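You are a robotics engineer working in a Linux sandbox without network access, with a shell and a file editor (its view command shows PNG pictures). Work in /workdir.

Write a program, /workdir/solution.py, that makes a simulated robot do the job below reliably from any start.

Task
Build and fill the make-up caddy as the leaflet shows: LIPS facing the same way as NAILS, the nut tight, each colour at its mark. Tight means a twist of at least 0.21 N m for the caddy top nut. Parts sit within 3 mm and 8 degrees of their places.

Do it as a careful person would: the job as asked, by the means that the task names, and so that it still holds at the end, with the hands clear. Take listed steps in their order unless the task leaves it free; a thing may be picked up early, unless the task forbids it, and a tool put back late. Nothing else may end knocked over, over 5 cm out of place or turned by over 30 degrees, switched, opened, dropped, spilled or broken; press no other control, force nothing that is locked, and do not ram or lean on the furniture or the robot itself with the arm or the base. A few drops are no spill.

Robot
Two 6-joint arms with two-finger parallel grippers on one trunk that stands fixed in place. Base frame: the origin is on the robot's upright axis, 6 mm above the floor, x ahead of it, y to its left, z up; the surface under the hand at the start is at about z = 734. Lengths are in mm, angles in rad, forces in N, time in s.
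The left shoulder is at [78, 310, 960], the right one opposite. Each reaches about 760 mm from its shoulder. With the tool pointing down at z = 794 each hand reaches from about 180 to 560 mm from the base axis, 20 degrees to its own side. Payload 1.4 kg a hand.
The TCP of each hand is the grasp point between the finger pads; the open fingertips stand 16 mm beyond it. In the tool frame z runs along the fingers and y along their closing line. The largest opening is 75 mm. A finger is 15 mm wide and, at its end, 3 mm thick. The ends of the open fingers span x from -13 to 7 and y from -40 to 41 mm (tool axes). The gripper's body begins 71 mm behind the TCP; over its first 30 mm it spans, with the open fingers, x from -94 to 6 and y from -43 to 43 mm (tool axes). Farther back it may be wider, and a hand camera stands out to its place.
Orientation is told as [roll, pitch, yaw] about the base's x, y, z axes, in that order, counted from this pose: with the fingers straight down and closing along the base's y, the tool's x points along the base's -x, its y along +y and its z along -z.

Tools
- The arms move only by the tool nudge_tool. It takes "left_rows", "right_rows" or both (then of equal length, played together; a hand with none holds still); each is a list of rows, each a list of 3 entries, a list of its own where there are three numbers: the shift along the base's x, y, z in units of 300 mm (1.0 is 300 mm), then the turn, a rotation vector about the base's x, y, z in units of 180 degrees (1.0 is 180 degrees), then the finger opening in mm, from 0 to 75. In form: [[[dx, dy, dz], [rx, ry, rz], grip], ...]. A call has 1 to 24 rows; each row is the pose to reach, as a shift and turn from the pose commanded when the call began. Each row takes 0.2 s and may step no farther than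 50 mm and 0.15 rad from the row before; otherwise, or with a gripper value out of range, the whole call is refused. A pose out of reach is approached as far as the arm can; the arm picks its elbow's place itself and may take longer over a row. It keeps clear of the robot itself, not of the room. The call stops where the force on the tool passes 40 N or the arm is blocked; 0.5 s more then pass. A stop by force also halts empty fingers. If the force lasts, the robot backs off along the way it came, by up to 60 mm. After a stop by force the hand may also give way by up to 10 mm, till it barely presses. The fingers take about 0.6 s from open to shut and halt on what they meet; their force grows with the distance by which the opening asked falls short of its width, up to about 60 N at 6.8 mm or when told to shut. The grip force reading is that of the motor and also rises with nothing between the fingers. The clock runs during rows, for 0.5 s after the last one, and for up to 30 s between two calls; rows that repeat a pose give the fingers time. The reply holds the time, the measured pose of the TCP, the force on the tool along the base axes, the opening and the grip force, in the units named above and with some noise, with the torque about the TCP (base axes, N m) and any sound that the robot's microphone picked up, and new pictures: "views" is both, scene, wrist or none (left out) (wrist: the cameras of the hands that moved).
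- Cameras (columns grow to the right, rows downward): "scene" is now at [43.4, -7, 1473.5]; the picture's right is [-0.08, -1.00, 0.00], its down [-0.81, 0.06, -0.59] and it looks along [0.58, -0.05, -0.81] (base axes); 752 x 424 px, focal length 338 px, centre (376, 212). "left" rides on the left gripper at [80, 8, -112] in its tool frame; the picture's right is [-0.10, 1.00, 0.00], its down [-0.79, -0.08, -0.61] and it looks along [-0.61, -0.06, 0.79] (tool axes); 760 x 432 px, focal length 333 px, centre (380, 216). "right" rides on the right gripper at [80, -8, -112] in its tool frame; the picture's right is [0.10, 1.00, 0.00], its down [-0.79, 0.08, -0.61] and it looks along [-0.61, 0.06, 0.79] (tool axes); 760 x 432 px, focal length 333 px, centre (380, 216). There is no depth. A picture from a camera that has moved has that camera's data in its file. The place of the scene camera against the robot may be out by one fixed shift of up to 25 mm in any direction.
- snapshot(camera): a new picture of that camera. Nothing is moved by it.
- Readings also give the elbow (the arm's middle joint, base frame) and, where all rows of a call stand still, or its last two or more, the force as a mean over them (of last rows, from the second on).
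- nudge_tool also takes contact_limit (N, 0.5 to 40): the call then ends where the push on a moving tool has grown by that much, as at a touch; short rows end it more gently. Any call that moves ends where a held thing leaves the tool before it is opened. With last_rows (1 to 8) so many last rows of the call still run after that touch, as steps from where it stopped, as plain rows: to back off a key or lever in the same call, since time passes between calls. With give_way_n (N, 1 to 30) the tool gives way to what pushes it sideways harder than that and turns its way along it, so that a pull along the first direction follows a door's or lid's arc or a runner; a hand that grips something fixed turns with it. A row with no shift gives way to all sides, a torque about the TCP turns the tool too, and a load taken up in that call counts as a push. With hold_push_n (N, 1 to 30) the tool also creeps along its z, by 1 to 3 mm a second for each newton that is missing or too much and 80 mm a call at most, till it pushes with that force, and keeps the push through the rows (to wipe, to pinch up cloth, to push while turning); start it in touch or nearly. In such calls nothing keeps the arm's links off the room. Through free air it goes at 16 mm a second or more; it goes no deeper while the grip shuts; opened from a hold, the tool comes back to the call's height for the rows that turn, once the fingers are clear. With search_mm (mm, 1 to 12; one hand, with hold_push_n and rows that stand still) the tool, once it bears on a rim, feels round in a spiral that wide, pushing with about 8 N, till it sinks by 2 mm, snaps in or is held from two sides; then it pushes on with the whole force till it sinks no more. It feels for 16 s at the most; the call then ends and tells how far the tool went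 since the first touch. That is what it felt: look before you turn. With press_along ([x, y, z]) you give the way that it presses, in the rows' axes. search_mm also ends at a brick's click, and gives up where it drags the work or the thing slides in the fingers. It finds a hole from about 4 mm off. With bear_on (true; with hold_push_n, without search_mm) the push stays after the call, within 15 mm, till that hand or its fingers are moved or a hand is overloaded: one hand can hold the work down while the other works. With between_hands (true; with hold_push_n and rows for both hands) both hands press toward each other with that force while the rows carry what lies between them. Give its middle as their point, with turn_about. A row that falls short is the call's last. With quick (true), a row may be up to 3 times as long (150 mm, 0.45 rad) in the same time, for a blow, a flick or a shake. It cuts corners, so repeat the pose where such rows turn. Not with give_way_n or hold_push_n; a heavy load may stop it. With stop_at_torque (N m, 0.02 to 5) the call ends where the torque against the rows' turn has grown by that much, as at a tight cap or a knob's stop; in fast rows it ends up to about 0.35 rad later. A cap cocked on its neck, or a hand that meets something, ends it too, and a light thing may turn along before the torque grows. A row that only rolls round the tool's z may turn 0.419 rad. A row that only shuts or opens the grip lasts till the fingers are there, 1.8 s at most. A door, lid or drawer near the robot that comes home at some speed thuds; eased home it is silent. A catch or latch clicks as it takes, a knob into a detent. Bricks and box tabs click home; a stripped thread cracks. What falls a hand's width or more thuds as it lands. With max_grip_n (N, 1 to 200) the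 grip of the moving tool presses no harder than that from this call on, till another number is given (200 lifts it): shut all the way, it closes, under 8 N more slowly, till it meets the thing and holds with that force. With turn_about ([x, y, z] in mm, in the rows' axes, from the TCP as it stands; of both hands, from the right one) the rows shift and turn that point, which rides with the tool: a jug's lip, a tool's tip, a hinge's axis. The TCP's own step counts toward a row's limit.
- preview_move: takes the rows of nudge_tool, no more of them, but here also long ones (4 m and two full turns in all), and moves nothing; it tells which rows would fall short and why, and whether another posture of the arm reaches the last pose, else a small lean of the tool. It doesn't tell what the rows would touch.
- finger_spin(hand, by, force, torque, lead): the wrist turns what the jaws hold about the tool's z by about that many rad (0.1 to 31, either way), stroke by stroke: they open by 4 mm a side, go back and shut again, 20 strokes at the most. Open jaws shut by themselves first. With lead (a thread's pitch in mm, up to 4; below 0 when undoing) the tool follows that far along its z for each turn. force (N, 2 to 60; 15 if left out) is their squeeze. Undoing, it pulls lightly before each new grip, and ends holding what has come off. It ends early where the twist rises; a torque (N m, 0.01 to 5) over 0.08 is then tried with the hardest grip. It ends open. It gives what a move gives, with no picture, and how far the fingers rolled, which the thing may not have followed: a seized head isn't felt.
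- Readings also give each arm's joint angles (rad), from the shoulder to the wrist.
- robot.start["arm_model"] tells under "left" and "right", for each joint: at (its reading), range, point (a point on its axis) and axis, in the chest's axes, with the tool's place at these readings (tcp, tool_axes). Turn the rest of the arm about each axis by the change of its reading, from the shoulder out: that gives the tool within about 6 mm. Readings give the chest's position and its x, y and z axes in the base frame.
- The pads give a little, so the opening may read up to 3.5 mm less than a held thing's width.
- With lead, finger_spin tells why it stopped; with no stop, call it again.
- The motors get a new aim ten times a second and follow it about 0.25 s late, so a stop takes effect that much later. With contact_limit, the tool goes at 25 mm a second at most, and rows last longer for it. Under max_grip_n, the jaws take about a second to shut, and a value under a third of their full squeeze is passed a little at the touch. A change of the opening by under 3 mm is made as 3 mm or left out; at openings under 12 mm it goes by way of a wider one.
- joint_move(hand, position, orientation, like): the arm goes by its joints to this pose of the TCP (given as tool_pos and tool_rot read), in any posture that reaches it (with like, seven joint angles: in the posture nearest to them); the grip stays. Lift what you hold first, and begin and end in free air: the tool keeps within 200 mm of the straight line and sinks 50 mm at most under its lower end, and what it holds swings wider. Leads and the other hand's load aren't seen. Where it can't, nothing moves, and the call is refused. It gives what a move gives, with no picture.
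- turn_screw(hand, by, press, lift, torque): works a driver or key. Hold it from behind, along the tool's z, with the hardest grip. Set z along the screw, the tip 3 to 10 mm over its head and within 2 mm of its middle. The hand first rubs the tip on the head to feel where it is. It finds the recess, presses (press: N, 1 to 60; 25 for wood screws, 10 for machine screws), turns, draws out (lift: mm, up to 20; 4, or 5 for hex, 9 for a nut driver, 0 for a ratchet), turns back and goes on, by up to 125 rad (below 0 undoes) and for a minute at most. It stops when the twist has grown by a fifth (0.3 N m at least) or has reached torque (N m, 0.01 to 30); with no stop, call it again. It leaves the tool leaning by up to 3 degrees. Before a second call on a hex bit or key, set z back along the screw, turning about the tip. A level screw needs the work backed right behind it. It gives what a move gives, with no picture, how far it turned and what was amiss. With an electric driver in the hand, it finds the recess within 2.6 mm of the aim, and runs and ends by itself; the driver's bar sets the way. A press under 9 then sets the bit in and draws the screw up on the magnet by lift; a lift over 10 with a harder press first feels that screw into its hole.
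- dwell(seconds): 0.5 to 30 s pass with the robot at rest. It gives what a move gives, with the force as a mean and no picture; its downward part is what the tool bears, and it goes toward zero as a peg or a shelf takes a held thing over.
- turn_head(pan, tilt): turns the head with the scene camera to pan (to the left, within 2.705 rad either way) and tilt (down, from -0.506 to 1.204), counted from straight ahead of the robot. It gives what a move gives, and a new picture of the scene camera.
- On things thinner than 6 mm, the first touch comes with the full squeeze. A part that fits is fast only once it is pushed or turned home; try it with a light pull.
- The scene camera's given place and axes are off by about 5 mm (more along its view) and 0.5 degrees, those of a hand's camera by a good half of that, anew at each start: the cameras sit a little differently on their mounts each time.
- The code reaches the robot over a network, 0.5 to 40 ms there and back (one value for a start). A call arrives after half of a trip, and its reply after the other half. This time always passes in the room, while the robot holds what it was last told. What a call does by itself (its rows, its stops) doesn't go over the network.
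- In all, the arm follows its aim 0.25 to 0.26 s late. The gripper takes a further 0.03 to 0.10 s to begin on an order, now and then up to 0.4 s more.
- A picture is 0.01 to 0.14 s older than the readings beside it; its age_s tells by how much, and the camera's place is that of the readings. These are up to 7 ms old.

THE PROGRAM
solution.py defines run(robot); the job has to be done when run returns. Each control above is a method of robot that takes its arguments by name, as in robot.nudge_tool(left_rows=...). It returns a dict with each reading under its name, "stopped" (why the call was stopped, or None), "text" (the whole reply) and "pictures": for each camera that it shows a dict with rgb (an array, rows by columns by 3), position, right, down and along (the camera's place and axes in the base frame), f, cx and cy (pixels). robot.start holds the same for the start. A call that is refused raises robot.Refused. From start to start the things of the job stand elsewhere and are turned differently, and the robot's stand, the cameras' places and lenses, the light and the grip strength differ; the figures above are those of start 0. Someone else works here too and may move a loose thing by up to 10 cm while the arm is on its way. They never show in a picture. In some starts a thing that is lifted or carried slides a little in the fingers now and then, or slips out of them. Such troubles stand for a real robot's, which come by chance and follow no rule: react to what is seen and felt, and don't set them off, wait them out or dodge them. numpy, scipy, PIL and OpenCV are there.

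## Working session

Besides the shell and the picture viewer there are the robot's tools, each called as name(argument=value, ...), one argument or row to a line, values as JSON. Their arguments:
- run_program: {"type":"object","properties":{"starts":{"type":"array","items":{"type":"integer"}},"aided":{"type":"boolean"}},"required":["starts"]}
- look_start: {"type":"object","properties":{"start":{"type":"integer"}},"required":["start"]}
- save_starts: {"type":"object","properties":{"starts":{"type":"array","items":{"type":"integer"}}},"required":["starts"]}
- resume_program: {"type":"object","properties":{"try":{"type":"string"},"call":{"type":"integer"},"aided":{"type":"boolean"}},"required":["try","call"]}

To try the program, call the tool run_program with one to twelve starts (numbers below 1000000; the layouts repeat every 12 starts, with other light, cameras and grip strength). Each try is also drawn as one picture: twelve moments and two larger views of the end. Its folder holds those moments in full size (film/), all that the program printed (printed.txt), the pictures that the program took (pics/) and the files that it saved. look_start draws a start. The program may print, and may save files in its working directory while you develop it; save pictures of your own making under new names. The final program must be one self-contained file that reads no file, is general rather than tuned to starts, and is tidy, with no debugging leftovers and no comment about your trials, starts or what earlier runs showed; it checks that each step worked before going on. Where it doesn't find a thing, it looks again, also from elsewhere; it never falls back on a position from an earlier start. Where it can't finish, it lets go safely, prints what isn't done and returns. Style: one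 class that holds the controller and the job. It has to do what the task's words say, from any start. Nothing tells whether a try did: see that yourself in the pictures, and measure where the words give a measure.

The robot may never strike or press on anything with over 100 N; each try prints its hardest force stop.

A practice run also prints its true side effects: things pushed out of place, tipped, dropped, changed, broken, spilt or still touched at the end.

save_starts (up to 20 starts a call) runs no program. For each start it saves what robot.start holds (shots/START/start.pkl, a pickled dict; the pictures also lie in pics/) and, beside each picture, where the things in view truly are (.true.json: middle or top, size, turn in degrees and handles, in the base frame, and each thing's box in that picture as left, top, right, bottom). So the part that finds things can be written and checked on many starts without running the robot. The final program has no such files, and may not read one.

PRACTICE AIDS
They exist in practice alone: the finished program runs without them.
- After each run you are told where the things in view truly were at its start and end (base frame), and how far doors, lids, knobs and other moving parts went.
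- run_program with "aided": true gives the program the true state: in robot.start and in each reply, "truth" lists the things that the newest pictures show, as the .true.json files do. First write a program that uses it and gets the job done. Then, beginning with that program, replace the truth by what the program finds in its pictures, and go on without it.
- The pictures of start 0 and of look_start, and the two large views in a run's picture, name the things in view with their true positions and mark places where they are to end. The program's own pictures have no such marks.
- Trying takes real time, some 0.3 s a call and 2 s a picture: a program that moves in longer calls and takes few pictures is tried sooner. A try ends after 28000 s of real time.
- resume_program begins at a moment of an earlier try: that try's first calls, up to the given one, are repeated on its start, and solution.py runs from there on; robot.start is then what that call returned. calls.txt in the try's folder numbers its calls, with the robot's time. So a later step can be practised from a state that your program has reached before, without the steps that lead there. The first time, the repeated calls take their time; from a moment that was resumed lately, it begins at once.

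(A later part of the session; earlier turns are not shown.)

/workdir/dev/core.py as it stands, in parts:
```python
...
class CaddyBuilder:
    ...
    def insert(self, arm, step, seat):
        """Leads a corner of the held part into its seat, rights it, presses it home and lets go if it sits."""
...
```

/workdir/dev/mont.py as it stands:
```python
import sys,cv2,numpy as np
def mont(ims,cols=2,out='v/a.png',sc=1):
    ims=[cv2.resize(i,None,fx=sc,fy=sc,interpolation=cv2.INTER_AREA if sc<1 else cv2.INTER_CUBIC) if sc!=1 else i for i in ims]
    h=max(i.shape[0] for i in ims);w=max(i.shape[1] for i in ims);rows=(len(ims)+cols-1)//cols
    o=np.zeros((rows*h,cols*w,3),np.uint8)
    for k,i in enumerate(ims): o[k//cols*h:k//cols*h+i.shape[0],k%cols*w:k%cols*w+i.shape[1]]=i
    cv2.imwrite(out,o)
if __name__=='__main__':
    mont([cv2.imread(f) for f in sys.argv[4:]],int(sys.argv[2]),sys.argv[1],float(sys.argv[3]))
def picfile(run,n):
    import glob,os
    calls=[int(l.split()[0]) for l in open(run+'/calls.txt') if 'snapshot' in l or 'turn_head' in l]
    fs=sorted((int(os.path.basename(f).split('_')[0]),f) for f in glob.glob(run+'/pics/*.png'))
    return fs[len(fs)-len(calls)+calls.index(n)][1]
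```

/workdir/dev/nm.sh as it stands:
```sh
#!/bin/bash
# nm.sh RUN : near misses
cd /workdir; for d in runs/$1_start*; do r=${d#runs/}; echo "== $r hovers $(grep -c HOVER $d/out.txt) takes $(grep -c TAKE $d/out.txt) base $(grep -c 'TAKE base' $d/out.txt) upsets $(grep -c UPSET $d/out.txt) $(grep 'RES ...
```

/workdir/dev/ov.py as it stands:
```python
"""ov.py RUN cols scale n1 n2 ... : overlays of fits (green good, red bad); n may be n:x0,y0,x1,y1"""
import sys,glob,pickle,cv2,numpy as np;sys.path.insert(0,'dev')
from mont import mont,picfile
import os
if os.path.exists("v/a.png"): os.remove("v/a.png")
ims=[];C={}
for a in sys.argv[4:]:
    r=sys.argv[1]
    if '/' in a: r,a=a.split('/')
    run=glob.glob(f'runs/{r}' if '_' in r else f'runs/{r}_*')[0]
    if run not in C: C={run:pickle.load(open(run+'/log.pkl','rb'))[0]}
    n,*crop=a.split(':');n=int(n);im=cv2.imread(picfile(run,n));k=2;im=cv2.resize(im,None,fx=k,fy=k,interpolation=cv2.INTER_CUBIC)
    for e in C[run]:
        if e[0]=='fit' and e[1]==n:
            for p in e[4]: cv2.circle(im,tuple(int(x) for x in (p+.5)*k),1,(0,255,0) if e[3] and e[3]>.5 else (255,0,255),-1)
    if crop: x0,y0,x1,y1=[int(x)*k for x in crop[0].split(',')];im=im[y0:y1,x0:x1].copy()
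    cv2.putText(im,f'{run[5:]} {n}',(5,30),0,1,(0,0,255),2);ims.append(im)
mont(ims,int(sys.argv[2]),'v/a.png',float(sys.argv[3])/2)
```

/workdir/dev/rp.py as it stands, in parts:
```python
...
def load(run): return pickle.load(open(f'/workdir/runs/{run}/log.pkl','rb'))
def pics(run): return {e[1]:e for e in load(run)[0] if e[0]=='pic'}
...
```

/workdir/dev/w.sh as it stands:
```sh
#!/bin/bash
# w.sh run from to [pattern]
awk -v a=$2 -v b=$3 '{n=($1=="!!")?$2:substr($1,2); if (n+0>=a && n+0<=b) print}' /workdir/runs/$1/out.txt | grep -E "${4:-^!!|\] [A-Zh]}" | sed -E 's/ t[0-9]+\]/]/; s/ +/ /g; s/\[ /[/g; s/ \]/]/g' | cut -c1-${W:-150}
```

run_program(
  starts=[96,98,99,100,101,102,103,104,105,106,107,109],
  aided=true,
)

```text
start 96: the program ran to its end; ended at 1431 s after 708 calls; force stops 0; side effects: none; picture: runs/032_start96/film.png
truly, at the start (base frame, mm): caddy base middle [544.0, -30.0, 796.0], turned -16.0 degrees; caddy divider middle [478.0, 287.0, 783.0], turned -93.0 degrees; caddy divider middle [513.0, 286.0, 783.0], turned -93.0 degrees; caddy divider middle [548.0, 284.0, 783.0], turned -93.0 degrees; caddy divider middle [583.0, 283.0, 783.0], turned -93.0 degrees; teal nail varnish middle [584.0, -369.0, 777.0], turned -83.0 degrees; yellow nail varnish middle [586.0, -269.0, 777.0], turned -103.0 degrees; blue nail varnish middle [633.0, -420.0, 777.0], turned -76.0 degrees; green nail varnish middle [635.0, -320.0, 777.0], turned -96.0 degrees; caddy top tier middle [720.0, 246.0, 761.0], turned 9.0 degrees; beige square lipstick middle [510.0, -342.0, 777.0], turned -91.0 degrees; pink square lipstick middle [448.0, -406.0, 777.0], turned -91.0 degrees; orange square lipstick middle [511.0, -277.0, 777.0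], turned -91.0 degrees; red square lipstick middle [450.0, -341.0, 777.0], turned -91.0 degrees; purple square lipstick middle [508.0, -407.0, 777.0], turned -91.0 degrees; brown square lipstick middle [451.0, -276.0, 777.0], turned -91.0 degrees
truly, at the end (base frame, mm): caddy base middle [348.0, 10.0, 796.0], turned -45.0 degrees; caddy divider middle [384.0, -25.0, 786.0], turned -45.0 degrees; caddy divider middle [313.0, 45.0, 786.0], turned 135.0 degrees; caddy divider middle [384.0, 46.0, 786.0], turned 45.0 degrees; caddy divider middle [314.0, -25.0, 786.0], turned -135.0 degrees; teal nail varnish middle [251.0, 11.0, 780.0], turned 45.0 degrees; yellow nail varnish middle [350.0, -87.0, 780.0], turned 45.0 degrees; blue nail varnish middle [347.0, 107.0, 780.0], turned 47.0 degrees; green nail varnish middle [446.0, 9.0, 780.0], turned -136.0 degrees; caddy top tier middle [349.0, 10.0, 837.0], turned -43.0 degrees; beige square lipstick middle [300.0, 16.0, 870.0], turned 47.0 degrees; pink square lipstick middle [329.0, -11.0, 870.0], turned -43.0 degrees; orange square lipstick middle [358.0, -39.0, 870.0], turned -132.0 degrees; red square lipstick middle [340.0, 58.0, 870.0], turned 48.0 degrees; purple square lipstick middle [368.0, 31.0, 870.0], turned 47.0 degrees; brown square lipstick middle [397.0, 4.0, 870.0], turned -132.0 degrees
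The caddy is built and filled.

start 98: the program ran to its end; ended at 526 s after 290 calls; force stops 0; side effects: none; picture: runs/032_start98/film.png
truly, at the start (base frame, mm): caddy base middle [492.0, 21.0, 793.0], turned -158.0 degrees; caddy divider middle [388.0, 367.0, 780.0], turned -84.0 degrees; caddy divider middle [423.0, 370.0, 780.0], turned -84.0 degrees; caddy divider middle [458.0, 374.0, 780.0], turned -84.0 degrees; caddy divider middle [493.0, 378.0, 780.0], turned -84.0 degrees; teal nail varnish middle [634.0, -260.0, 774.0], turned -76.0 degrees; yellow nail varnish middle [624.0, -161.0, 774.0], turned -96.0 degrees; blue nail varnish middle [688.0, -305.0, 774.0], turned -69.0 degrees; green nail varnish middle [678.0, -205.0, 774.0], turned -89.0 degrees; caddy top tier middle [580.0, 343.0, 758.0], turned -99.0 degrees; beige square lipstick middle [557.0, -242.0, 774.0], turned -84.0 degrees; pink square lipstick middle [503.0, -313.0, 774.0], turned -84.0 degrees; orange square lipstick middle [550.0, -178.0, 774.0], turned -84.0 degrees; red square lipstick middle [497.0, -248.0, 774.0], turned -84.0 degrees; purple square lipstick middle [563.0, -307.0, 774.0], turned -84.0 degrees; brown square lipstick middle [490.0, -184.0, 774.0], turned -84.0 degrees
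truly, at the end (base frame, mm): caddy base middle [323.0, 19.0, 793.0], turned -158.0 degrees; caddy divider middle [538.0, 118.0, 734.0], turned 161.0 degrees; caddy divider middle [423.0, 370.0, 780.0], turned -84.0 degrees; caddy divider middle [458.0, 374.0, 780.0], turned -84.0 degrees; caddy divider middle [493.0, 378.0, 780.0], turned -84.0 degrees; teal nail varnish middle [634.0, -260.0, 774.0], turned -76.0 degrees; yellow nail varnish middle [624.0, -161.0, 774.0], turned -96.0 degrees; blue nail varnish middle [688.0, -305.0, 774.0], turned -69.0 degrees; green nail varnish middle [678.0, -205.0, 774.0], turned -89.0 degrees; caddy top tier middle [580.0, 343.0, 758.0], turned -99.0 degrees; beige square lipstick middle [557.0, -242.0, 774.0], turned -84.0 degrees; pink square lipstick middle [503.0, -313.0, 774.0], turned -84.0 degrees; orange square lipstick middle [550.0, -178.0, 774.0], turned -84.0 degrees; red square lipstick middle [497.0, -248.0, 774.0], turned -84.0 degrees; purple square lipstick middle [563.0, -307.0, 774.0], turned -84.0 degrees; brown square lipstick middle [490.0, -184.0, 774.0], turned -84.0 degrees
Stopped: divider: a place is out of reach. Not done: divider, divider, divider, divider, green varnish, blue varnish, yellow varnish, teal varnish, tier, nut, brown lipstick, purple lipstick, red lipstick, orange lipstick, pink lipstick, beige lipstick.

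start 99: the program ran to its end; ended at 1417 s after 687 calls; force stops 0; side effects: none; picture: runs/032_start99/film.png
truly, at the start (base frame, mm): caddy base middle [494.0, -63.0, 794.0], turned -97.0 degrees; caddy divider middle [480.0, 280.0, 780.0], turned -93.0 degrees; caddy divider middle [515.0, 278.0, 780.0], turned -93.0 degrees; caddy divider middle [550.0, 276.0, 780.0], turned -93.0 degrees; caddy divider middle [585.0, 275.0, 780.0], turned -93.0 degrees; teal nail varnish middle [555.0, -355.0, 775.0], turned -82.0 degrees; yellow nail varnish middle [555.0, -255.0, 775.0], turned -102.0 degrees; blue nail varnish middle [605.0, -405.0, 775.0], turned -75.0 degrees; green nail varnish middle [605.0, -305.0, 775.0], turned -95.0 degrees; caddy top tier middle [683.0, 308.0, 759.0], turned -43.0 degrees; beige square lipstick middle [480.0, -329.0, 775.0], turned -90.0 degrees; pink square lipstick middle [420.0, -394.0, 775.0], turned -90.0 degrees; orange square lipstick middle [480.0, -264.0, 775.0], turned -90.0 degrees; red square lipstick middle [420.0, -329.0, 775.0], turned -90.0 degrees; purple square lipstick middle [480.0, -394.0, 775.0], turned -90.0 degrees; brown square lipstick middle [420.0, -264.0, 775.0], turned -90.0 degrees
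truly, at the end (base frame, mm): caddy base middle [335.0, 5.0, 794.0], turned -159.0 degrees; caddy divider middle [289.0, -13.0, 783.0], turned -159.0 degrees; caddy divider middle [382.0, 24.0, 783.0], turned 21.0 degrees; caddy divider middle [353.0, -41.0, 783.0], turned -69.0 degrees; caddy divider middle [317.0, 52.0, 783.0], turned 111.0 degrees; teal nail varnish middle [376.0, 94.0, 778.0], turned -158.0 degrees; yellow nail varnish middle [246.0, 43.0, 778.0], turned -69.0 degrees; blue nail varnish middle [425.0, -33.0, 778.0], turned -68.0 degrees; green nail varnish middle [293.0, -83.0, 778.0], turned 21.0 degrees; caddy top tier middle [335.0, 5.0, 835.0], turned -158.0 degrees; beige square lipstick middle [362.0, 47.0, 868.0], turned -69.0 degrees; pink square lipstick middle [325.0, 32.0, 868.0], turned 111.0 degrees; orange square lipstick middle [287.0, 18.0, 868.0], turned -68.0 degrees; red square lipstick middle [383.0, -7.0, 868.0], turned -68.0 degrees; purple square lipstick middle [346.0, -22.0, 868.0], turned 112.0 degrees; brown square lipstick middle [308.0, -36.0, 868.0], turned -68.0 degrees
The caddy is built and filled.

start 100: the program ran to its end; ended at 1351 s after 670 calls; force stops 0; side effects: none; picture: runs/032_start100/film.png
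truly, at the start (base frame, mm): caddy base middle [505.0, -37.0, 806.0], turned -107.0 degrees; caddy divider middle [406.0, 276.0, 792.0], turned -83.0 degrees; caddy divider middle [441.0, 280.0, 792.0], turned -83.0 degrees; caddy divider middle [476.0, 284.0, 792.0], turned -83.0 degrees; caddy divider middle [511.0, 288.0, 792.0], turned -83.0 degrees; teal nail varnish middle [632.0, -347.0, 786.0], turned -77.0 degrees; yellow nail varnish middle [623.0, -247.0, 786.0], turned -97.0 degrees; blue nail varnish middle [686.0, -392.0, 786.0], turned -70.0 degrees; green nail varnish middle [677.0, -293.0, 786.0], turned -90.0 degrees; caddy top tier middle [622.0, 367.0, 770.0], turned 28.0 degrees; beige square lipstick middle [555.0, -329.0, 786.0], turned -85.0 degrees; pink square lipstick middle [501.0, -399.0, 786.0], turned -85.0 degrees; orange square lipstick middle [549.0, -264.0, 786.0], turned -85.0 degrees; red square lipstick middle [495.0, -334.0, 786.0], turned -85.0 degrees; purple square lipstick middle [561.0, -394.0, 786.0], turned -85.0 degrees; brown square lipstick middle [489.0, -270.0, 786.0], turned -85.0 degrees
truly, at the end (base frame, mm): caddy base middle [335.0, -18.0, 806.0], turned -61.0 degrees; caddy divider middle [359.0, -62.0, 795.0], turned -61.0 degrees; caddy divider middle [311.0, 25.0, 795.0], turned 119.0 degrees; caddy divider middle [378.0, 6.0, 795.0], turned 29.0 degrees; caddy divider middle [291.0, -43.0, 795.0], turned -152.0 degrees; teal nail varnish middle [241.0, 10.0, 789.0], turned 29.0 degrees; yellow nail varnish middle [308.0, -112.0, 789.0], turned -152.0 degrees; blue nail varnish middle [361.0, 75.0, 789.0], turned -61.0 degrees; green nail varnish middle [428.0, -48.0, 789.0], turned -60.0 degrees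; caddy top tier middle [334.0, -19.0, 846.0], turned -61.0 degrees; beige square lipstick middle [290.0, 2.0, 879.0], turned 30.0 degrees; pink square lipstick middle [310.0, -32.0, 879.0], turned 30.0 degrees; orange square lipstick middle [329.0, -69.0, 879.0], turned -61.0 degrees; red square lipstick middle [340.0, 31.0, 879.0], turned 30.0 degrees; purple square lipstick middle [360.0, -4.0, 879.0], turned -62.0 degrees; brown square lipstick middle [379.0, -40.0, 879.0], turned -60.0 degrees
The caddy is built and filled.

start 101: the program ran to its end; ended at 1313 s after 658 calls; force stops 0; side effects: none; picture: runs/032_start101/film.png
truly, at the start (base frame, mm): caddy base middle [476.0, 44.0, 800.0], turned 135.0 degrees; caddy divider middle [434.0, 359.0, 787.0], turned -88.0 degrees; caddy divider middle [469.0, 361.0, 787.0], turned -88.0 degrees; caddy divider middle [504.0, 362.0, 787.0], turned -88.0 degrees; caddy divider middle [539.0, 364.0, 787.0], turned -88.0 degrees; teal nail varnish middle [608.0, -267.0, 781.0], turned -79.0 degrees; yellow nail varnish middle [603.0, -167.0, 781.0], turned -99.0 degrees; blue nail varnish middle [661.0, -314.0, 781.0], turned -72.0 degrees; green nail varnish middle [655.0, -214.0, 781.0], turned -92.0 degrees; caddy top tier middle [628.0, 403.0, 765.0], turned 57.0 degrees; beige square lipstick middle [532.0, -246.0, 781.0], turned -87.0 degrees; pink square lipstick middle [475.0, -314.0, 781.0], turned -87.0 degrees; orange square lipstick middle [529.0, -181.0, 781.0], turned -87.0 degrees; red square lipstick middle [472.0, -249.0, 781.0], turned -87.0 degrees; purple square lipstick middle [535.0, -311.0, 781.0], turned -87.0 degrees; brown square lipstick middle [469.0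, -184.0, 781.0], turned -87.0 degrees
truly, at the end (base frame, mm): caddy base middle [345.0, 35.0, 800.0], turned 44.0 degrees; caddy divider middle [381.0, 70.0, 789.0], turned 44.0 degrees; caddy divider middle [309.0, 1.0, 790.0], turned -137.0 degrees; caddy divider middle [310.0, 72.0, 790.0], turned 134.0 degrees; caddy divider middle [379.0, -1.0, 790.0], turned -46.0 degrees; teal nail varnish middle [341.0, -63.0, 784.0], turned -46.0 degrees; yellow nail varnish middle [442.0, 34.0, 784.0], turned -136.0 degrees; blue nail varnish middle [247.0, 35.0, 784.0], turned 45.0 degrees; green nail varnish middle [348.0, 132.0, 784.0], turned -46.0 degrees; caddy top tier middle [344.0, 36.0, 841.0], turned 43.0 degrees; beige square lipstick middle [335.0, -13.0, 874.0], turned -47.0 degrees; pink square lipstick middle [364.0, 15.0, 874.0], turned 134.0 degrees; orange square lipstick middle [394.0, 42.0, 874.0], turned -136.0 degrees; red square lipstick middle [296.0, 30.0, 874.0], turned -47.0 degrees; purple square lipstick middle [324.0, 57.0, 874.0], turned 134.0 degrees; brown square lipstick middle [354.0, 84.0, 874.0], turned -46.0 degrees
The caddy is built and filled.

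start 102: the program ran to its end; ended at 1467 s after 728 calls; force stops 0; side effects: none; picture: runs/032_start102/film.png
truly, at the start (base frame, mm): caddy base middle [544.0, -52.0, 806.0], turned -106.0 degrees; caddy divider middle [465.0, 296.0, 793.0], turned -93.0 degrees; caddy divider middle [500.0, 295.0, 793.0], turned -93.0 degrees; caddy divider middle [535.0, 293.0, 793.0], turned -93.0 degrees; caddy divider middle [570.0, 291.0, 793.0], turned -93.0 degrees; teal nail varnish middle [572.0, -353.0, 787.0], turned -78.0 degrees; yellow nail varnish middle [565.0, -253.0, 787.0], turned -98.0 degrees; blue nail varnish middle [625.0, -399.0, 787.0], turned -71.0 degrees; green nail varnish middle [618.0, -299.0, 787.0], turned -91.0 degrees; caddy top tier middle [684.0, 343.0, 771.0], turned -120.0 degrees; beige square lipstick middle [495.0, -333.0, 787.0], turned -86.0 degrees; pink square lipstick middle [440.0, -402.0, 787.0], turned -86.0 degrees; orange square lipstick middle [491.0, -268.0, 787.0], turned -86.0 degrees; red square lipstick middle [435.0, -337.0, 787.0], turned -86.0 degrees; purple square lipstick middle [500.0, -398.0, 787.0], turned -86.0 degrees; brown square lipstick middle [431.0, -272.0, 787.0], turned -86.0 degrees
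truly, at the end (base frame, mm): caddy base middle [334.0, 26.0, 806.0], turned 128.0 degrees; caddy divider middle [303.0, 65.0, 796.0], turned 128.0 degrees; caddy divider middle [364.0, -14.0, 796.0], turned -52.0 degrees; caddy divider middle [294.0, -4.0, 796.0], turned -142.0 degrees; caddy divider middle [373.0, 57.0, 796.0], turned 38.0 degrees; teal nail varnish middle [430.0, 12.0, 790.0], turned -144.0 degrees; yellow nail varnish middle [345.0, 123.0, 790.0], turned -52.0 degrees; blue nail varnish middle [323.0, -71.0, 790.0], turned 38.0 degrees; green nail varnish middle [237.0, 40.0, 790.0], turned 37.0 degrees; caddy top tier middle [333.0, 26.0, 847.0], turned 128.0 degrees; beige square lipstick middle [380.0, 12.0, 880.0], turned 39.0 degrees; pink square lipstick middle [357.0, 44.0, 880.0], turned 38.0 degrees; orange square lipstick middle [331.0, 76.0, 880.0], turned -143.0 degrees; red square lipstick middle [335.0, -23.0, 880.0], turned 128.0 degrees; purple square lipstick middle [311.0, 9.0, 880.0], turned 37.0 degrees; brown square lipstick middle [286.0, 40.0, 880.0], turned -52.0 degrees
The caddy is built and filled.

start 103: the program ran to its end; ended at 1301 s after 642 calls; force stops 0; side effects: none; picture: runs/032_start103/film.png
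truly, at the start (base frame, mm): caddy base middle [539.0, -39.0, 803.0], turned 28.0 degrees; caddy divider middle [387.0, 303.0, 790.0], turned -83.0 degrees; caddy divider middle [422.0, 307.0, 790.0], turned -83.0 degrees; caddy divider middle [457.0, 311.0, 790.0], turned -83.0 degrees; caddy divider middle [491.0, 316.0, 790.0], turned -83.0 degrees; teal nail varnish middle [598.0, -332.0, 784.0], turned -74.0 degrees; yellow nail varnish middle [584.0, -233.0, 784.0], turned -94.0 degrees; blue nail varnish middle [654.0, -375.0, 784.0], turned -67.0 degrees; green nail varnish middle [640.0, -276.0, 784.0], turned -87.0 degrees; caddy top tier middle [582.0, 344.0, 768.0], turned -146.0 degrees; beige square lipstick middle [520.0, -318.0, 784.0], turned -82.0 degrees; pink square lipstick middle [469.0, -390.0, 784.0], turned -82.0 degrees; orange square lipstick middle [511.0, -253.0, 784.0], turned -82.0 degrees; red square lipstick middle [461.0, -326.0, 784.0], turned -82.0 degrees; purple square lipstick middle [529.0, -382.0, 784.0], turned -82.0 degrees; brown square lipstick middle [452.0, -261.0, 784.0], turned -82.0 degrees
truly, at the end (base frame, mm): caddy base middle [334.0, 5.0, 803.0], turned 28.0 degrees; caddy divider middle [378.0, 29.0, 793.0], turned 28.0 degrees; caddy divider middle [290.0, -18.0, 793.0], turned -152.0 degrees; caddy divider middle [310.0, 49.0, 793.0], turned 118.0 degrees; caddy divider middle [357.0, -39.0, 793.0], turned -62.0 degrees; teal nail varnish middle [303.0, -88.0, 787.0], turned 27.0 degrees; yellow nail varnish middle [427.0, -22.0, 787.0], turned -150.0 degrees; blue nail varnish middle [240.0, 32.0, 787.0], turned 28.0 degrees; green nail varnish middle [364.0, 97.0, 787.0], turned -64.0 degrees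; caddy top tier middle [334.0, 5.0, 844.0], turned 28.0 degrees; beige square lipstick middle [313.0, -40.0, 877.0], turned 28.0 degrees; pink square lipstick middle [348.0, -20.0, 877.0], turned 120.0 degrees; orange square lipstick middle [383.0, -1.0, 877.0], turned -152.0 degrees; red square lipstick middle [285.0, 12.0, 877.0], turned 28.0 degrees; purple square lipstick middle [320.0, 31.0, 877.0], turned 118.0 degrees; brown square lipstick middle [355.0, 49.0, 877.0], turned -63.0 degrees
The caddy is built and filled.

start 104: the program ran to its end; ended at 1382 s after 675 calls; force stops 0; side effects: none; picture: runs/032_start104/film.png
truly, at the start (base frame, mm): caddy base middle [484.0, -96.0, 797.0], turned 124.0 degrees; caddy divider middle [442.0, 240.0, 783.0], turned -88.0 degrees; caddy divider middle [477.0, 241.0, 783.0], turned -88.0 degrees; caddy divider middle [512.0, 243.0, 783.0], turned -88.0 degrees; caddy divider middle [547.0, 244.0, 783.0], turned -88.0 degrees; teal nail varnish middle [605.0, -402.0, 778.0], turned -83.0 degrees; yellow nail varnish middle [607.0, -302.0, 778.0], turned -103.0 degrees; blue nail varnish middle [654.0, -453.0, 778.0], turned -76.0 degrees; green nail varnish middle [656.0, -353.0, 778.0], turned -96.0 degrees; caddy top tier middle [692.0, 198.0, 762.0], turned -179.0 degrees; beige square lipstick middle [531.0, -376.0, 778.0], turned -91.0 degrees; pink square lipstick middle [469.0, -439.0, 778.0], turned -91.0 degrees; orange square lipstick middle [532.0, -311.0, 778.0], turned -91.0 degrees; red square lipstick middle [471.0, -374.0, 778.0], turned -91.0 degrees; purple square lipstick middle [529.0, -441.0, 778.0], turned -91.0 degrees; brown square lipstick middle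 [472.0, -309.0, 778.0], turned -91.0 degrees
truly, at the end (base frame, mm): caddy base middle [322.0, 346.0, 797.0], turned 87.0 degrees; caddy divider middle [321.0, 296.0, 786.0], turned -93.0 degrees; caddy divider middle [272.0, 349.0, 786.0], turned 177.0 degrees; caddy divider middle [372.0, 341.0, 786.0], turned -3.0 degrees; teal nail varnish middle [386.0, 272.0, 781.0], turned -3.0 degrees; yellow nail varnish middle [381.0, 382.0, 772.0], turned 69.0 degrees; blue nail varnish middle [254.0, 279.0, 783.0], turned -3.0 degrees; green nail varnish middle [257.0, 420.0, 781.0], turned -4.0 degrees; caddy top tier middle [322.0, 346.0, 838.0], turned 83.0 degrees; beige square lipstick middle [531.0, -376.0, 778.0], turned -91.0 degrees; pink square lipstick middle [469.0, -439.0, 778.0], turned -91.0 degrees; orange square lipstick middle [532.0, -311.0, 778.0], turned -91.0 degrees; red square lipstick middle [471.0, -374.0, 778.0], turned -91.0 degrees; purple square lipstick middle [529.0, -441.0, 778.0], turned -91.0 degrees; brown square lipstick middle [472.0, -309.0, 778.0], turned -91.0 degrees; caddy top nut middle [516.0, 147.0, 754.0], turned -86.0 degrees
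Stopped: tier: the tier was not found again. Not done: tier, nut, brown lipstick, purple lipstick, red lipstick, orange lipstick, pink lipstick, beige lipstick.

start 105: the program ran to its end; ended at 1493 s after 744 calls; force stops 0; side effects: none; picture: runs/032_start105/film.png
truly, at the start (base frame, mm): caddy base middle [494.0, -59.0, 810.0], turned 109.0 degrees; caddy divider middle [343.0, 286.0, 796.0], turned -69.0 degrees; caddy divider middle [376.0, 299.0, 796.0], turned -69.0 degrees; caddy divider middle [409.0, 311.0, 796.0], turned -69.0 degrees; caddy divider middle [441.0, 324.0, 796.0], turned -69.0 degrees; teal nail varnish middle [643.0, -309.0, 791.0], turned -70.0 degrees; yellow nail varnish middle [623.0, -211.0, 791.0], turned -90.0 degrees; blue nail varnish middle [702.0, -347.0, 791.0], turned -63.0 degrees; green nail varnish middle [682.0, -249.0, 791.0], turned -83.0 degrees; caddy top tier middle [574.0, 205.0, 774.0], turned 14.0 degrees; beige square lipstick middle [565.0, -300.0, 791.0], turned -78.0 degrees; pink square lipstick middle [519.0, -375.0, 791.0], turned -78.0 degrees; orange square lipstick middle [551.0, -236.0, 791.0], turned -78.0 degrees; red square lipstick middle [506.0, -312.0, 791.0], turned -78.0 degrees; purple square lipstick middle [578.0, -363.0, 791.0], turned -78.0 degrees; brown square lipstick middle [493.0, -248.0, 791.0], turned -78.0 degrees
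truly, at the end (base frame, mm): caddy base middle [335.0, -20.0, 810.0], turned 35.0 degrees; caddy divider middle [376.0, 8.0, 799.0], turned 35.0 degrees; caddy divider middle [294.0, -48.0, 799.0], turned -146.0 degrees; caddy divider middle [307.0, 22.0, 799.0], turned 125.0 degrees; caddy divider middle [363.0, -62.0, 799.0], turned -56.0 degrees; teal nail varnish middle [316.0, -116.0, 794.0], turned 33.0 degrees; yellow nail varnish middle [431.0, -37.0, 794.0], turned -55.0 degrees; blue nail varnish middle [239.0, -3.0, 794.0], turned 35.0 degrees; green nail varnish middle [354.0, 76.0, 794.0], turned -56.0 degrees; caddy top tier middle [335.0, -19.0, 850.0], turned 33.0 degrees; beige square lipstick middle [317.0, -65.0, 884.0], turned 33.0 degrees; pink square lipstick middle [351.0, -43.0, 883.0], turned 34.0 degrees; orange square lipstick middle [384.0, -22.0, 883.0], turned -56.0 degrees; red square lipstick middle [286.0, -16.0, 884.0], turned 33.0 degrees; purple square lipstick middle [319.0, 5.0, 883.0], turned 34.0 degrees; brown square lipstick middle [353.0, 26.0, 883.0], turned 33.0 degrees
The caddy is built and filled.

start 106: the program ran to its end; ended at 1481 s after 718 calls; force stops 0; side effects: none; picture: runs/032_start106/film.png
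truly, at the start (base frame, mm): caddy base middle [521.0, -185.0, 808.0], turned -1.0 degrees; caddy divider middle [441.0, 237.0, 795.0], turned -96.0 degrees; caddy divider middle [476.0, 234.0, 795.0], turned -96.0 degrees; caddy divider middle [510.0, 230.0, 795.0], turned -96.0 degrees; caddy divider middle [545.0, 227.0, 795.0], turned -96.0 degrees; teal nail varnish middle [542.0, -456.0, 789.0], turned -87.0 degrees; yellow nail varnish middle [551.0, -357.0, 789.0], turned -107.0 degrees; blue nail varnish middle [588.0, -510.0, 789.0], turned -80.0 degrees; green nail varnish middle [596.0, -411.0, 789.0], turned -100.0 degrees; caddy top tier middle [688.0, 189.0, 772.0], turned -178.0 degrees; beige square lipstick middle [469.0, -425.0, 789.0], turned -95.0 degrees; pink square lipstick middle [404.0, -484.0, 789.0], turned -95.0 degrees; orange square lipstick middle [475.0, -360.0, 789.0], turned -95.0 degrees; red square lipstick middle [410.0, -420.0, 789.0], turned -95.0 degrees; purple square lipstick middle [464.0, -490.0, 789.0], turned -95.0 degrees; brown square lipstick middle [415.0, -355.0, 789.0], turned -95.0 degrees
truly, at the end (base frame, mm): caddy base middle [319.0, -37.0, 808.0], turned 110.0 degrees; caddy divider middle [302.0, 10.0, 798.0], turned 110.0 degrees; caddy divider middle [337.0, -85.0, 798.0], turned -70.0 degrees; caddy divider middle [272.0, -55.0, 798.0], turned -160.0 degrees; caddy divider middle [365.0, -20.0, 798.0], turned 20.0 degrees; teal nail varnish middle [406.0, -79.0, 792.0], turned -160.0 degrees; yellow nail varnish middle [358.0, 52.0, 792.0], turned -69.0 degrees; blue nail varnish middle [279.0, -127.0, 792.0], turned 21.0 degrees; green nail varnish middle [231.0, 4.0, 792.0], turned 20.0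 degrees; caddy top tier middle [319.0, -37.0, 849.0], turned 111.0 degrees; beige square lipstick middle [360.0, -65.0, 882.0], turned 20.0 degrees; pink square lipstick middle [347.0, -27.0, 882.0], turned 22.0 degrees; orange square lipstick middle [333.0, 10.0, 882.0], turned 21.0 degrees; red square lipstick middle [306.0, -86.0, 882.0], turned 20.0 degrees; purple square lipstick middle [292.0, -48.0, 882.0], turned -69.0 degrees; brown square lipstick middle [278.0, -11.0, 882.0], turned 109.0 degrees
The caddy is built and filled.

start 107: the program ran to its end; ended at 1425 s after 697 calls; force stops 0; side effects: none; picture: runs/032_start107/film.png
truly, at the start (base frame, mm): caddy base middle [508.0, 42.0, 794.0], turned -162.0 degrees; caddy divider middle [403.0, 356.0, 780.0], turned -85.0 degrees; caddy divider middle [438.0, 358.0, 780.0], turned -85.0 degrees; caddy divider middle [473.0, 361.0, 780.0], turned -85.0 degrees; caddy divider middle [508.0, 364.0, 780.0], turned -85.0 degrees; teal nail varnish middle [548.0, -287.0, 774.0], turned -79.0 degrees; yellow nail varnish middle [543.0, -187.0, 774.0], turned -99.0 degrees; blue nail varnish middle [600.0, -334.0, 774.0], turned -72.0 degrees; green nail varnish middle [595.0, -234.0, 774.0], turned -92.0 degrees; caddy top tier middle [603.0, 420.0, 758.0], turned 146.0 degrees; beige square lipstick middle [471.0, -266.0, 774.0], turned -87.0 degrees; pink square lipstick middle [415.0, -333.0, 774.0], turned -87.0 degrees; orange square lipstick middle [468.0, -201.0, 774.0], turned -87.0 degrees; red square lipstick middle [412.0, -269.0, 774.0], turned -87.0 degrees; purple square lipstick middle [475.0, -330.0, 774.0], turned -87.0 degrees; brown square lipstick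 middle [408.0, -204.0, 774.0], turned -87.0 degrees
truly, at the end (base frame, mm): caddy base middle [347.0, 20.0, 794.0], turned 123.0 degrees; caddy divider middle [320.0, 62.0, 783.0], turned 123.0 degrees; caddy divider middle [373.0, -22.0, 783.0], turned -58.0 degrees; caddy divider middle [305.0, -7.0, 783.0], turned -147.0 degrees; caddy divider middle [389.0, 47.0, 783.0], turned 33.0 degrees; teal nail varnish middle [442.0, -2.0, 777.0], turned 32.0 degrees; yellow nail varnish middle [366.0, 115.0, 777.0], turned -58.0 degrees; blue nail varnish middle [327.0, -77.0, 777.0], turned 33.0 degrees; green nail varnish middle [251.0, 41.0, 777.0], turned -56.0 degrees; caddy top tier middle [346.0, 20.0, 834.0], turned 123.0 degrees; beige square lipstick middle [392.0, 3.0, 867.0], turned 34.0 degrees; pink square lipstick middle [371.0, 36.0, 867.0], turned -57.0 degrees; orange square lipstick middle [348.0, 70.0, 867.0], turned -146.0 degrees; red square lipstick middle [344.0, -29.0, 867.0], turned 32.0 degrees; purple square lipstick middle [322.0, 4.0, 867.0], turned 33.0 degrees; brown square lipstick middle [299.0, 38.0, 867.0], turned -147.0 degrees
The caddy is built and filled.

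start 109: the program ran to its end; ended at 1392 s after 708 calls; force stops 0; side effects: none; picture: runs/032_start109/film.png
truly, at the start (base frame, mm): caddy base middle [490.0, -249.0, 802.0], turned -79.0 degrees; caddy divider middle [450.0, 95.0, 788.0], turned -101.0 degrees; caddy divider middle [484.0, 88.0, 788.0], turned -101.0 degrees; caddy divider middle [518.0, 81.0, 788.0], turned -101.0 degrees; caddy divider middle [553.0, 75.0, 788.0], turned -101.0 degrees; teal nail varnish middle [446.0, -558.0, 783.0], turned -100.0 degrees; yellow nail varnish middle [478.0, -463.0, 783.0], turned -120.0 degrees; blue nail varnish middle [478.0, -621.0, 783.0], turned -93.0 degrees; caddy top tier middle [667.0, 134.0, 766.0], turned 110.0 degrees; beige square lipstick middle [383.0, -511.0, 783.0], turned -108.0 degrees; pink square lipstick middle [306.0, -553.0, 783.0], turned -108.0 degrees; orange square lipstick middle [404.0, -449.0, 783.0], turned -108.0 degrees; red square lipstick middle [326.0, -492.0, 783.0], turned -108.0 degrees; purple square lipstick middle [363.0, -572.0, 783.0], turned -108.0 degrees; brown square lipstick middle [347.0, -430.0, 783.0], turned -108.0 degrees; caddy top nut middle [480.0, -13.0, 759.0], turned -101.0 degrees
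truly, at the end (base frame, mm): caddy base middle [340.0, -193.0, 802.0], turned -26.0 degrees; caddy divider middle [385.0, -215.0, 791.0], turned -26.0 degrees; caddy divider middle [294.0, -172.0, 791.0], turned 154.0 degrees; caddy divider middle [361.0, -148.0, 791.0], turned 64.0 degrees; caddy divider middle [318.0, -238.0, 791.0], turned -116.0 degrees; teal nail varnish middle [246.0, -224.0, 786.0], turned 64.0 degrees; yellow nail varnish middle [372.0, -285.0, 786.0], turned 154.0 degrees; blue nail varnish middle [306.0, -101.0, 786.0], turned -26.0 degrees; green nail varnish middle [432.0, -163.0, 786.0], turned -115.0 degrees; caddy top tier middle [340.0, -193.0, 843.0], turned -25.0 degrees; beige square lipstick middle [291.0, -202.0, 876.0], turned -26.0 degrees; pink square lipstick middle [328.0, -219.0, 876.0], turned -26.0 degrees; orange square lipstick middle [364.0, -236.0, 876.0], turned -25.0 degrees; red square lipstick middle [316.0, -149.0, 876.0], turned -25.0 degrees; purple square lipstick middle [352.0, -167.0, 876.0], turned 65.0 degrees; brown square lipstick middle [388.0, -184.0, 876.0], turned -25.0 degrees
The caddy is built and filled.
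```

```bash
cd /workdir; N=6 dev/nm.sh 032 | cut -c1-120; echo; W=150 dev/w.sh 032_start104 330 520 '^!!|\] [A-Z]|hunt base' | awk '/TAKE tier/{a=1} a' | head -70
```

```text
== 032_start100 hovers 17 takes 18 base 2 upsets 1 twist 0.41
== 032_start101 hovers 16 takes 18 base 2 upsets 0 twist 0.42
== 032_start102 hovers 17 takes 20 base 4 upsets 1 twist 0.4
== 032_start103 hovers 16 takes 17 base 1 upsets 0 twist 0.39
== 032_start104 hovers 12 takes 13 base 4 upsets 0 
!! 466 nudge_tool {'stopped': 'stopped in row 24 (left hand): the held thing left the tool; the commanded pose is now th
[467] SETBACK tier it slipped out of the fingers ['insert', 'watch']
[467] LOST tier [309.2 2. 835.9] yaw 106.6 tilt 1.4
!! 495 nudge_tool {'heard': 'thud, thud'}
[515] SETBACK tier the tier was not found again ['locate']
[582] SETBACK tier the tier was not found again ['locate']
== 032_start105 hovers 20 takes 18 base 2 upsets 7 twist 0.39
== 032_start106 hovers 18 takes 19 base 3 upsets 0 twist 0.44
== 032_start107 hovers 17 takes 19 base 3 upsets 2 twist 0.39
== 032_start109 hovers 17 takes 21 base 5 upsets 1 twist 0.41
== 032_start96 hovers 18 takes 19 base 2 upsets 4 twist 0.39
[356] RESTAGE teal varnish 180
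[359] TOOK False 45.9 [-0.1 1.2 0.4 1.5 1.4 -1.7]
== 032_start98 hovers 1 takes 18 base 1 upsets 0 
!! 89 nudge_tool {'stopped': 'stopped in row 3 (left hand): the held thing left the tool; the commanded pose is now the 
[89] SETBACK divider it slipped out of the fingers ['insert', 'hover', 'watch']
[89] LOST divider [289.6 -4.6 793.4] yaw -158.2 tilt 4.3
[97] RESTAGE divider 10
[113] TOOK False 74.7 [0.9 0.2 2.5 -0.2 1.4 -0.2]
[113] RESTAGE divider 10
== 032_start99 hovers 17 takes 18 base 2 upsets 1 twist 0.41

[432] TAKE tier left [696.1 199.9 752.2] yaw -179.4 tilt 17.0 tilt 60 [6.1 -0. 24.5]
[447] TOOK True 35.9 [0.2 1.3 0.8 0.4 1.7 0.1]
[450] WATCH [86.8 -411. -30.1] [13.6 -18.8 73.7] inhand [5.4 -0. 0.1 -0.2 0.8 0.2] 35.9
[450] HOVER tier [0 0]
[453] WATCH [-0.9 -1.1 67.5] [-0. 2.6 1.3] inhand [3.7 -0.4 0. -0.7 -1.7 -0.5] 35.9
[458] WATCH [-3.4 3.3 36.3] [0. 0.3 -0.3] inhand [3.5 -0.2 0.4 -1.1 -1.9 -0.7] 35.9
[461] WATCH [-2. 1.1 35.9] [0. 0.3 0.] inhand [3.2 -0. 0.8 -1.2 -1.9 -0.7] 35.9
[464] WATCH [-2.2 3.2 35.6] [-0.1 0.1 -0.7] inhand [3.1 0.2 1. -1.2 -1.9 -0.8] 35.9
!! 466 nudge_tool {'stopped': 'stopped in row 24 (left hand): the held thing left the tool; the commanded pose is now the measured one'}
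[466] WORK False [-1.7 -1.5 7.2] [-0. 1.2 -0.1] F [-1.4, 1.5, 1.6]
[467] WORK True [-1.3 -2.2 7.] [-0. 1.4 0.1] F [-1.7, 4.5, 3.1]
[467] SETBACK tier it slipped out of the fingers ['insert', 'watch']
[467] LOST tier [309.2 2. 835.9] yaw 106.6 tilt 1.4
[475] hunt base False -0.25 
[479] hunt base False -0.31 
[485] hunt base False -0.15 
[489] hunt base False -0.37 
[493] hunt base False 0.02 
!! 495 nudge_tool {'heard': 'thud, thud'}
[501] hunt base False -0.14 
[503] hunt base False -0.13 
[505] hunt base False 0.06 
[509] hunt base False -0.1 
[511] hunt base False -0.21 
[515] hunt base False -0.33 
[515] SETBACK tier the tier was not found again ['locate']
```

```bash
cd /workdir; W=150 dev/w.sh 032_start98 70 290 '^!!|\] [A-Z]|hunt divider True' | head -70
```

```text
[70] WORK True ('[-3.6 0.7 -1.4] [0. 0.7 -0.4]', array([-5.2, 0.5, 2.5]), np.float64(0.13)) F [2.8, 1.9, 1.2]
[75] TURN 0 [336.4 20.7 730.8] yaw -158.3 tilt 0.0
[75] TAKE divider left [404.4 367.2 736.3] yaw -83.8 tilt 0.1 tilt 5 [-16. 0. 69.7]
[83] TOOK True 5.0 [-0.2 0.4 2. 0.7 1.5 -1.6]
[85] WATCH [-239.9 -297.6 23.] [-0.5 -0.5 74.4] inhand [0.5 0. -0.5 0.3 -0.1 -0.1] 5.0
[85] HOVER divider [1 -1]
[88] WATCH [3.1 1.1 130.] [0.4 0.1 0.1] inhand [0.5 0.1 -0.1 0.4 -0.1 -0.] 5.0
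!! 89 nudge_tool {'stopped': 'stopped in row 3 (left hand): the held thing left the tool; the commanded pose is now the measured one'}
[89] SETBACK divider it slipped out of the fingers ['insert', 'hover', 'watch']
[89] LOST divider [289.6 -4.6 793.4] yaw -158.2 tilt 4.3
[95] hunt divider True 0.84 [270.7 -4.3 753.4] yaw -158.5 tilt 90.3
[97] RESTAGE divider 10
[97] TAKE divider left [270.2 -5.3 757.2] yaw -158.4 tilt 92.2 tilt 58 [-0. 17.4 35.1]
[107] WORK True [22.2 -0.7 16.7] [90.9 -0.8 0.1] F [-2.3, 0.9, 5.0]
[108] WORK True [22.2 -0.7 16.7] [90.9 -0.8 0.1] F [-0.2, 0.0, 4.1]
[113] TOOK False 74.7 [0.9 0.2 2.5 -0.2 1.4 -0.2]
[113] RESTAGED True
[113] RESTAGE divider 10
[113] TAKE divider left [270.2 -5.3 757.2] yaw -158.4 tilt 92.2 tilt 58 [-0. 17.4 35.1]
[122] WORK True [19.3 1.5 16.8] [89.8 -0.1 -0.6] F [-1.3, 0.9, 3.1]
[123] WORK True [19.3 1.5 16.8] [89.8 -0.1 -0.6] F [0.7, -2.2, 0.8]
[128] TOOK False 74.5 [1. 0.2 2.5 -0.1 1.4 -0.2]
[128] RESTAGED True
[128] RESTAGE divider 15
[128] TAKE divider left [270.2 -5.3 757.2] yaw -158.4 tilt 92.2 tilt 58 [-0. 17.4 35.1]
[133] TOOK False 74.5 [0.9 0.2 2.5 -0.2 1.4 -0.2]
[133] RESTAGED True
[133] RESTAGE divider 10
[133] TAKE divider left [268.6 3.4 761.6] yaw -159.0 tilt 93.4 tilt 66 [-0. 16. 33.]
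[143] WORK True [18.1 -11.7 24.5] [95.4 1.8 -0.2] F [0.6, 0.4, -0.1]
!! 144 nudge_tool {'left hand out of reach, approached as far as the arm can': "row 13 (row 13: the arm would meet the robot's body; short by 5.0 mm a
[144] WORK False [18.1 -11.7 24.5] [95.4 1.8 -0.2] F [1.5, -1.5, -0.4]
!! 149 nudge_tool {'left hand out of reach, approached as far as the arm can': "row 2 (row 2: the arm would meet the robot's body; short by 3.0 mm and
[150] TOOK False 74.7 [0.9 0.2 2.5 -0. 1.4 -0.2]
[150] RESTAGED True
[150] RESTAGE divider 10
[150] TAKE divider left [268.6 3.4 761.6] yaw -159.0 tilt 93.4 tilt 66 [-0. 16. 33.]
[154] hunt divider True 0.89 [268.7 -25.9 756.9] yaw -151.6 tilt 89.8
[154] TOOK False 74.7 [1. 0.2 2.4 0.1 1.5 -0.2]
[154] RESTAGED True
[158] RESTAGE divider 89
[158] TAKE divider left [268.6 -26.1 756.8] yaw -151.6 tilt 89.8 tilt 94 [-0. 15.2 25.4]
[167] WORK True [30.9 20.3 15.8] [89.9 4.9 5.] F [-0.5, 1.5, 0.8]
[168] WORK True [30.9 20.3 15.8] [89.9 4.9 5.] F [1.4, -2.0, 1.6]
[169] TOOK True 71.1 [1.1 0.8 1.6 0.8 1.6 -0.]
[171] WATCH [37. 18.1 42.6] [90.2 3.4 3.7] inhand [2. -0.2 -0.4 -0.9 -0.6 1.7] 71.1
[171] SETDOWN divider
[173] WATCH [-225.6 -27.4 30.3] [84. -39.9 -40.7] inhand [2. -0.1 -0.5 -0.9 -0.5 1.6] 71.1
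[177] WATCH [-224.8 -32.5 0.3] [83. -40.8 -40.1] inhand [2. -0.1 -0.5 -0.8 -0.6 1.6] 71.1
[178] WORK True [-226.9 -31.3 -2.9] [83.9 -40. -40.1] F [0.6, -1.2, 0.1]
[182] RESTAGED True
[185] hunt divider True 0.98 [485.8 115.7 737.2] yaw 149.7 tilt 92.0
[187] RESTAGE divider 126
[187] TAKE divider left [485.6 115.9 737.4] yaw 149.5 tilt 92.4 tilt 62 [-0. 15. 36.7]
[197] WORK True [-224.4 -30.5 -4.7] [83.2 -39. -41.1] F [-0.1, 0.6, 0.3]
[198] WORK True [-224.4 -30.5 -4.7] [83.2 -39. -41.1] F [-5.9, -0.1, 2.3]
[203] TOOK False 74.9 [0.1 1.2 0.9 1.2 1.1 1.1]
[203] RESTAGED True
[203] RESTAGE divider 126
[203] TAKE divider left [485.6 115.9 737.4] yaw 149.5 tilt 92.4 tilt 62 [-0. 15. 36.7]
[206] hunt divider True 1.0 [520.2 91.5 735.7] yaw 158.9 tilt 90.5
[206] TOOK False 74.9 [0.1 1.2 0.9 1.2 1.1 1.1]
[206] RESTAGED True
[209] RESTAGE divider 125
[209] TAKE divider left [519.7 92.2 735.5] yaw 158.8 tilt 90.7 tilt 58 [-0. 17.7 37.6]
[220] WORK True [-247.5 3.5 -4.8] [85.5 -32.4 -34.1] F [3.3, 0.3, -0.4]
[221] WORK True [-247.5 3.5 -4.8] [85.5 -32.4 -34.1] F [-0.9, 0.2, 0.0]
[226] TOOK False 74.7 [0.1 1.3 0.8 1.2 1. 1.3]
[226] RESTAGED True
[226] RESTAGE divider 124
```

```bash
cd /workdir; python3 - <<'E'
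import sys
sys.path.insert(0,'/workdir/dev')
from rp import *
print([n for n in pics('032_start104') if 455<n<490],[n for n in pics('032_start98') if 90<n<240])
for run,ns in (('032_start104',range(464,474)),('032_start98',[107,108,109,110,122,123,124,167,168,169,197,198,199,220,221,222])):
  ev,log=load(run)
  for n,name,k,r in log:
    if n in ns and name!='snapshot': print(n,name,len(k.get('left_rows',[])),r.get('t'),r.get('left_tool_pos'),r.get('left_tool_rot'),r['left_contact_force'],r['left_finger_gap'],r['left_grip_force'])
E
python3 dev/ov.py 032_start104 2 1 464 471; cp v/a.png v/b.png;  W=150 dev/w.sh 032_start98 226 290 '^!!|\] [A-Z]|hunt divider True' | grep -v RESTAGE
```

```text
[457, 458, 460, 461, 463, 464, 473, 475, 477, 479, 481, 483, 485, 487, 489] [95, 97, 101, 103, 105, 116, 118, 120, 131, 133, 136, 139, 141, 154, 158, 161, 163, 165, 171, 173, 177, 185, 187, 190, 193, 195, 206, 209, 212, 216, 218, 229, 232, 235, 237]
465 nudge_tool 24 951.8 [300.4, 12.0, 876.8] [-0.047, -0.986, -1.297] [-0.8, 0.5, 1.5] 35.9 50.4
466 nudge_tool 24 957.3 [302.6, 9.6, 855.4] [-0.033, -1.003, -1.309] [-1.4, 1.5, 1.6] 7.0 51.0
467 nudge_tool 24 962.6 [302.4, 9.6, 854.6] [-0.033, -1.007, -1.307] [-1.7, 4.5, 3.1] 7.0 51.9
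468 joint_move 0 963.4 [303.6, 10.1, 855.5] [-0.037, -1.011, -1.302] [-2.9, 2.9, 2.2] 7.0 51.0
469 nudge_tool 13 966.6 [299.1, 329.4, 1048.5] [0.274, -0.553, -1.51] [-0.1, -1.3, -12.2] 7.0 50.6
470 nudge_tool 0 968.1 [299.2, 329.4, 1048.5] [0.274, -0.553, -1.51] [0.7, 0.2, -12.2] 7.0 50.7
471 joint_move 0 968.9 [299.2, 329.4, 1048.5] [0.274, -0.553, -1.51] [0.6, -0.4, -12.6] 7.0 50.8
472 nudge_tool 0 971.8 [299.2, 329.5, 1048.5] [0.274, -0.553, -1.51] [0.4, -0.2, -12.1] 7.0 50.9
107 nudge_tool 6 189.6 [238.0, 17.5, 783.8] [-0.209, -0.576, -1.077] [-2.3, 0.9, 5.0] 74.9 0.1
108 nudge_tool 14 192.9 [237.1, 14.4, 779.4] [-0.045, -0.595, -1.152] [-0.2, 0.0, 4.1] 75.1 0.0
109 nudge_tool 3 194.6 [239.4, 14.6, 778.3] [-0.035, -0.597, -1.152] [0.7, 0.2, 2.4] 0.0 44.8
110 nudge_tool 2 195.6 [239.5, 14.1, 778.8] [-0.035, -0.6, -1.154] [0.7, 0.2, 0.1] 0.0 44.3
122 nudge_tool 6 215.9 [239.5, 17.0, 783.9] [-0.187, -0.555, -1.087] [-1.3, 0.9, 3.1] 74.5 0.1
123 nudge_tool 14 219.3 [239.2, 14.5, 779.3] [-0.033, -0.572, -1.163] [0.7, -2.2, 0.8] 74.7 0.0
124 nudge_tool 3 221.0 [241.3, 15.7, 778.4] [-0.019, -0.572, -1.162] [-0.6, 0.8, 1.6] 0.0 45.2
167 nudge_tool 6 287.4 [240.0, -13.0, 778.7] [-0.143, 0.068, -1.068] [-0.5, 1.5, 0.8] 74.7 0.1
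168 nudge_tool 14 290.7 [236.6, -15.1, 773.8] [-0.013, 0.061, -1.058] [1.4, -2.0, 1.6] 74.7 0.0
169 nudge_tool 3 292.1 [236.4, -14.8, 773.8] [-0.01, 0.063, -1.058] [0.1, 0.1, 1.4] 71.1 57.9
197 nudge_tool 6 348.3 [495.1, 143.7, 757.7] [-0.176, 0.449, 0.995] [-0.1, 0.6, 0.3] 75.1 0.0
198 nudge_tool 14 351.6 [495.2, 143.9, 750.9] [-0.017, 0.454, 1.066] [-5.9, -0.1, 2.3] 75.1 0.1
199 nudge_tool 3 353.2 [494.0, 142.5, 752.6] [-0.014, 0.464, 1.066] [-4.2, 0.3, 1.9] 0.0 40.7
220 nudge_tool 6 395.3 [524.1, 121.1, 759.4] [-0.178, 0.524, 1.142] [3.3, 0.3, -0.4] 74.9 0.4
221 nudge_tool 14 398.6 [525.1, 122.8, 754.1] [-0.014, 0.524, 1.225] [-0.9, 0.2, 0.0] 74.9 0.1
222 nudge_tool 3 400.2 [524.3, 122.8, 752.3] [-0.007, 0.527, 1.228] [-1.4, -1.1, 0.9] 0.0 40.9
[226] TOOK False 74.7 [0.1 1.3 0.8 1.2 1. 1.3]
[226] TAKE divider left [519.7 92.2 735.5] yaw 158.8 tilt 90.7 tilt 58 [-0. 17.7 37.6]
[229] TOOK False 74.7 [0.1 1.3 0.8 1.2 1. 1.3]
[229] TAKE divider left [504.2 97.2 735.9] yaw 159.1 tilt 90.7 tilt 58 [-0. 17.7 37.6]
[239] WORK True [-232.3 -7.5 -4.6] [86. -33. -33.5] F [-5.3, -0.2, 0.8]
[240] WORK True [-232.3 -7.5 -4.6] [86. -33. -33.5] F [-5.2, 0.5, 1.2]
[245] TOOK False 74.9 [0.1 1.2 1. 1.1 1. 1.3]
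[245] TAKE divider left [504.2 97.2 735.9] yaw 159.1 tilt 90.7 tilt 58 [-0. 17.7 37.6]
[248] hunt divider True 1.0 [540.8 81.8 737.8] yaw 160.4 tilt 91.5
[248] TOOK False 74.9 [0.1 1.2 1. 1.1 1. 1.3]
[251] TAKE divider left [539.1 81.9 738.3] yaw 159.7 tilt 91.2 tilt 46 [-0. 15. 37.9]
[262] SETBACK divider a place is out of reach ['restage', 'take', 'take', 'straddle', 'work', 'commands_for']
[262] TAKE divider left [540.9 85. 735.3] yaw 160.2 tilt 90.4 tilt 46 [-0. 15. 37.9]
[271] SETBACK divider a place is out of reach ['restage', 'take', 'take', 'straddle', 'work', 'commands_for']
[271] TAKE divider left [540.7 85.4 735.6] yaw 160.1 tilt 90.7 tilt 46 [-0. 15. 37.9]
[280] SETBACK divider a place is out of reach ['restage', 'take', 'take', 'straddle', 'work', 'commands_for']
[280] TAKE divider left [541.3 87.7 736.4] yaw 159.7 tilt 91.4 tilt 50 [-0. 15.4 37.]
[289] SETBACK divider a place is out of reach ['restage', 'take', 'take', 'straddle', 'work', 'commands_for']Traceback (most recent call last):
  File "/workdir/dev/ov.py", line 12, in <module>
    n,*crop=a.split(':');n=int(n);im=cv2.imread(picfile(run,n));k=2;im=cv2.resize(im,None,fx=k,fy=k,interpolation=cv2.INTER_CUBIC)
                                                ~~~~~~~^^^^^^^
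  File "/workdir/dev/mont.py", line 14, in picfile
    return fs[len(fs)-len(calls)+calls.index(n)][1]
                                 ~~~~~~~~~~~^^^
ValueError: 471 is not in list
cp: cannot stat 'v/a.png': No such file or directory
```

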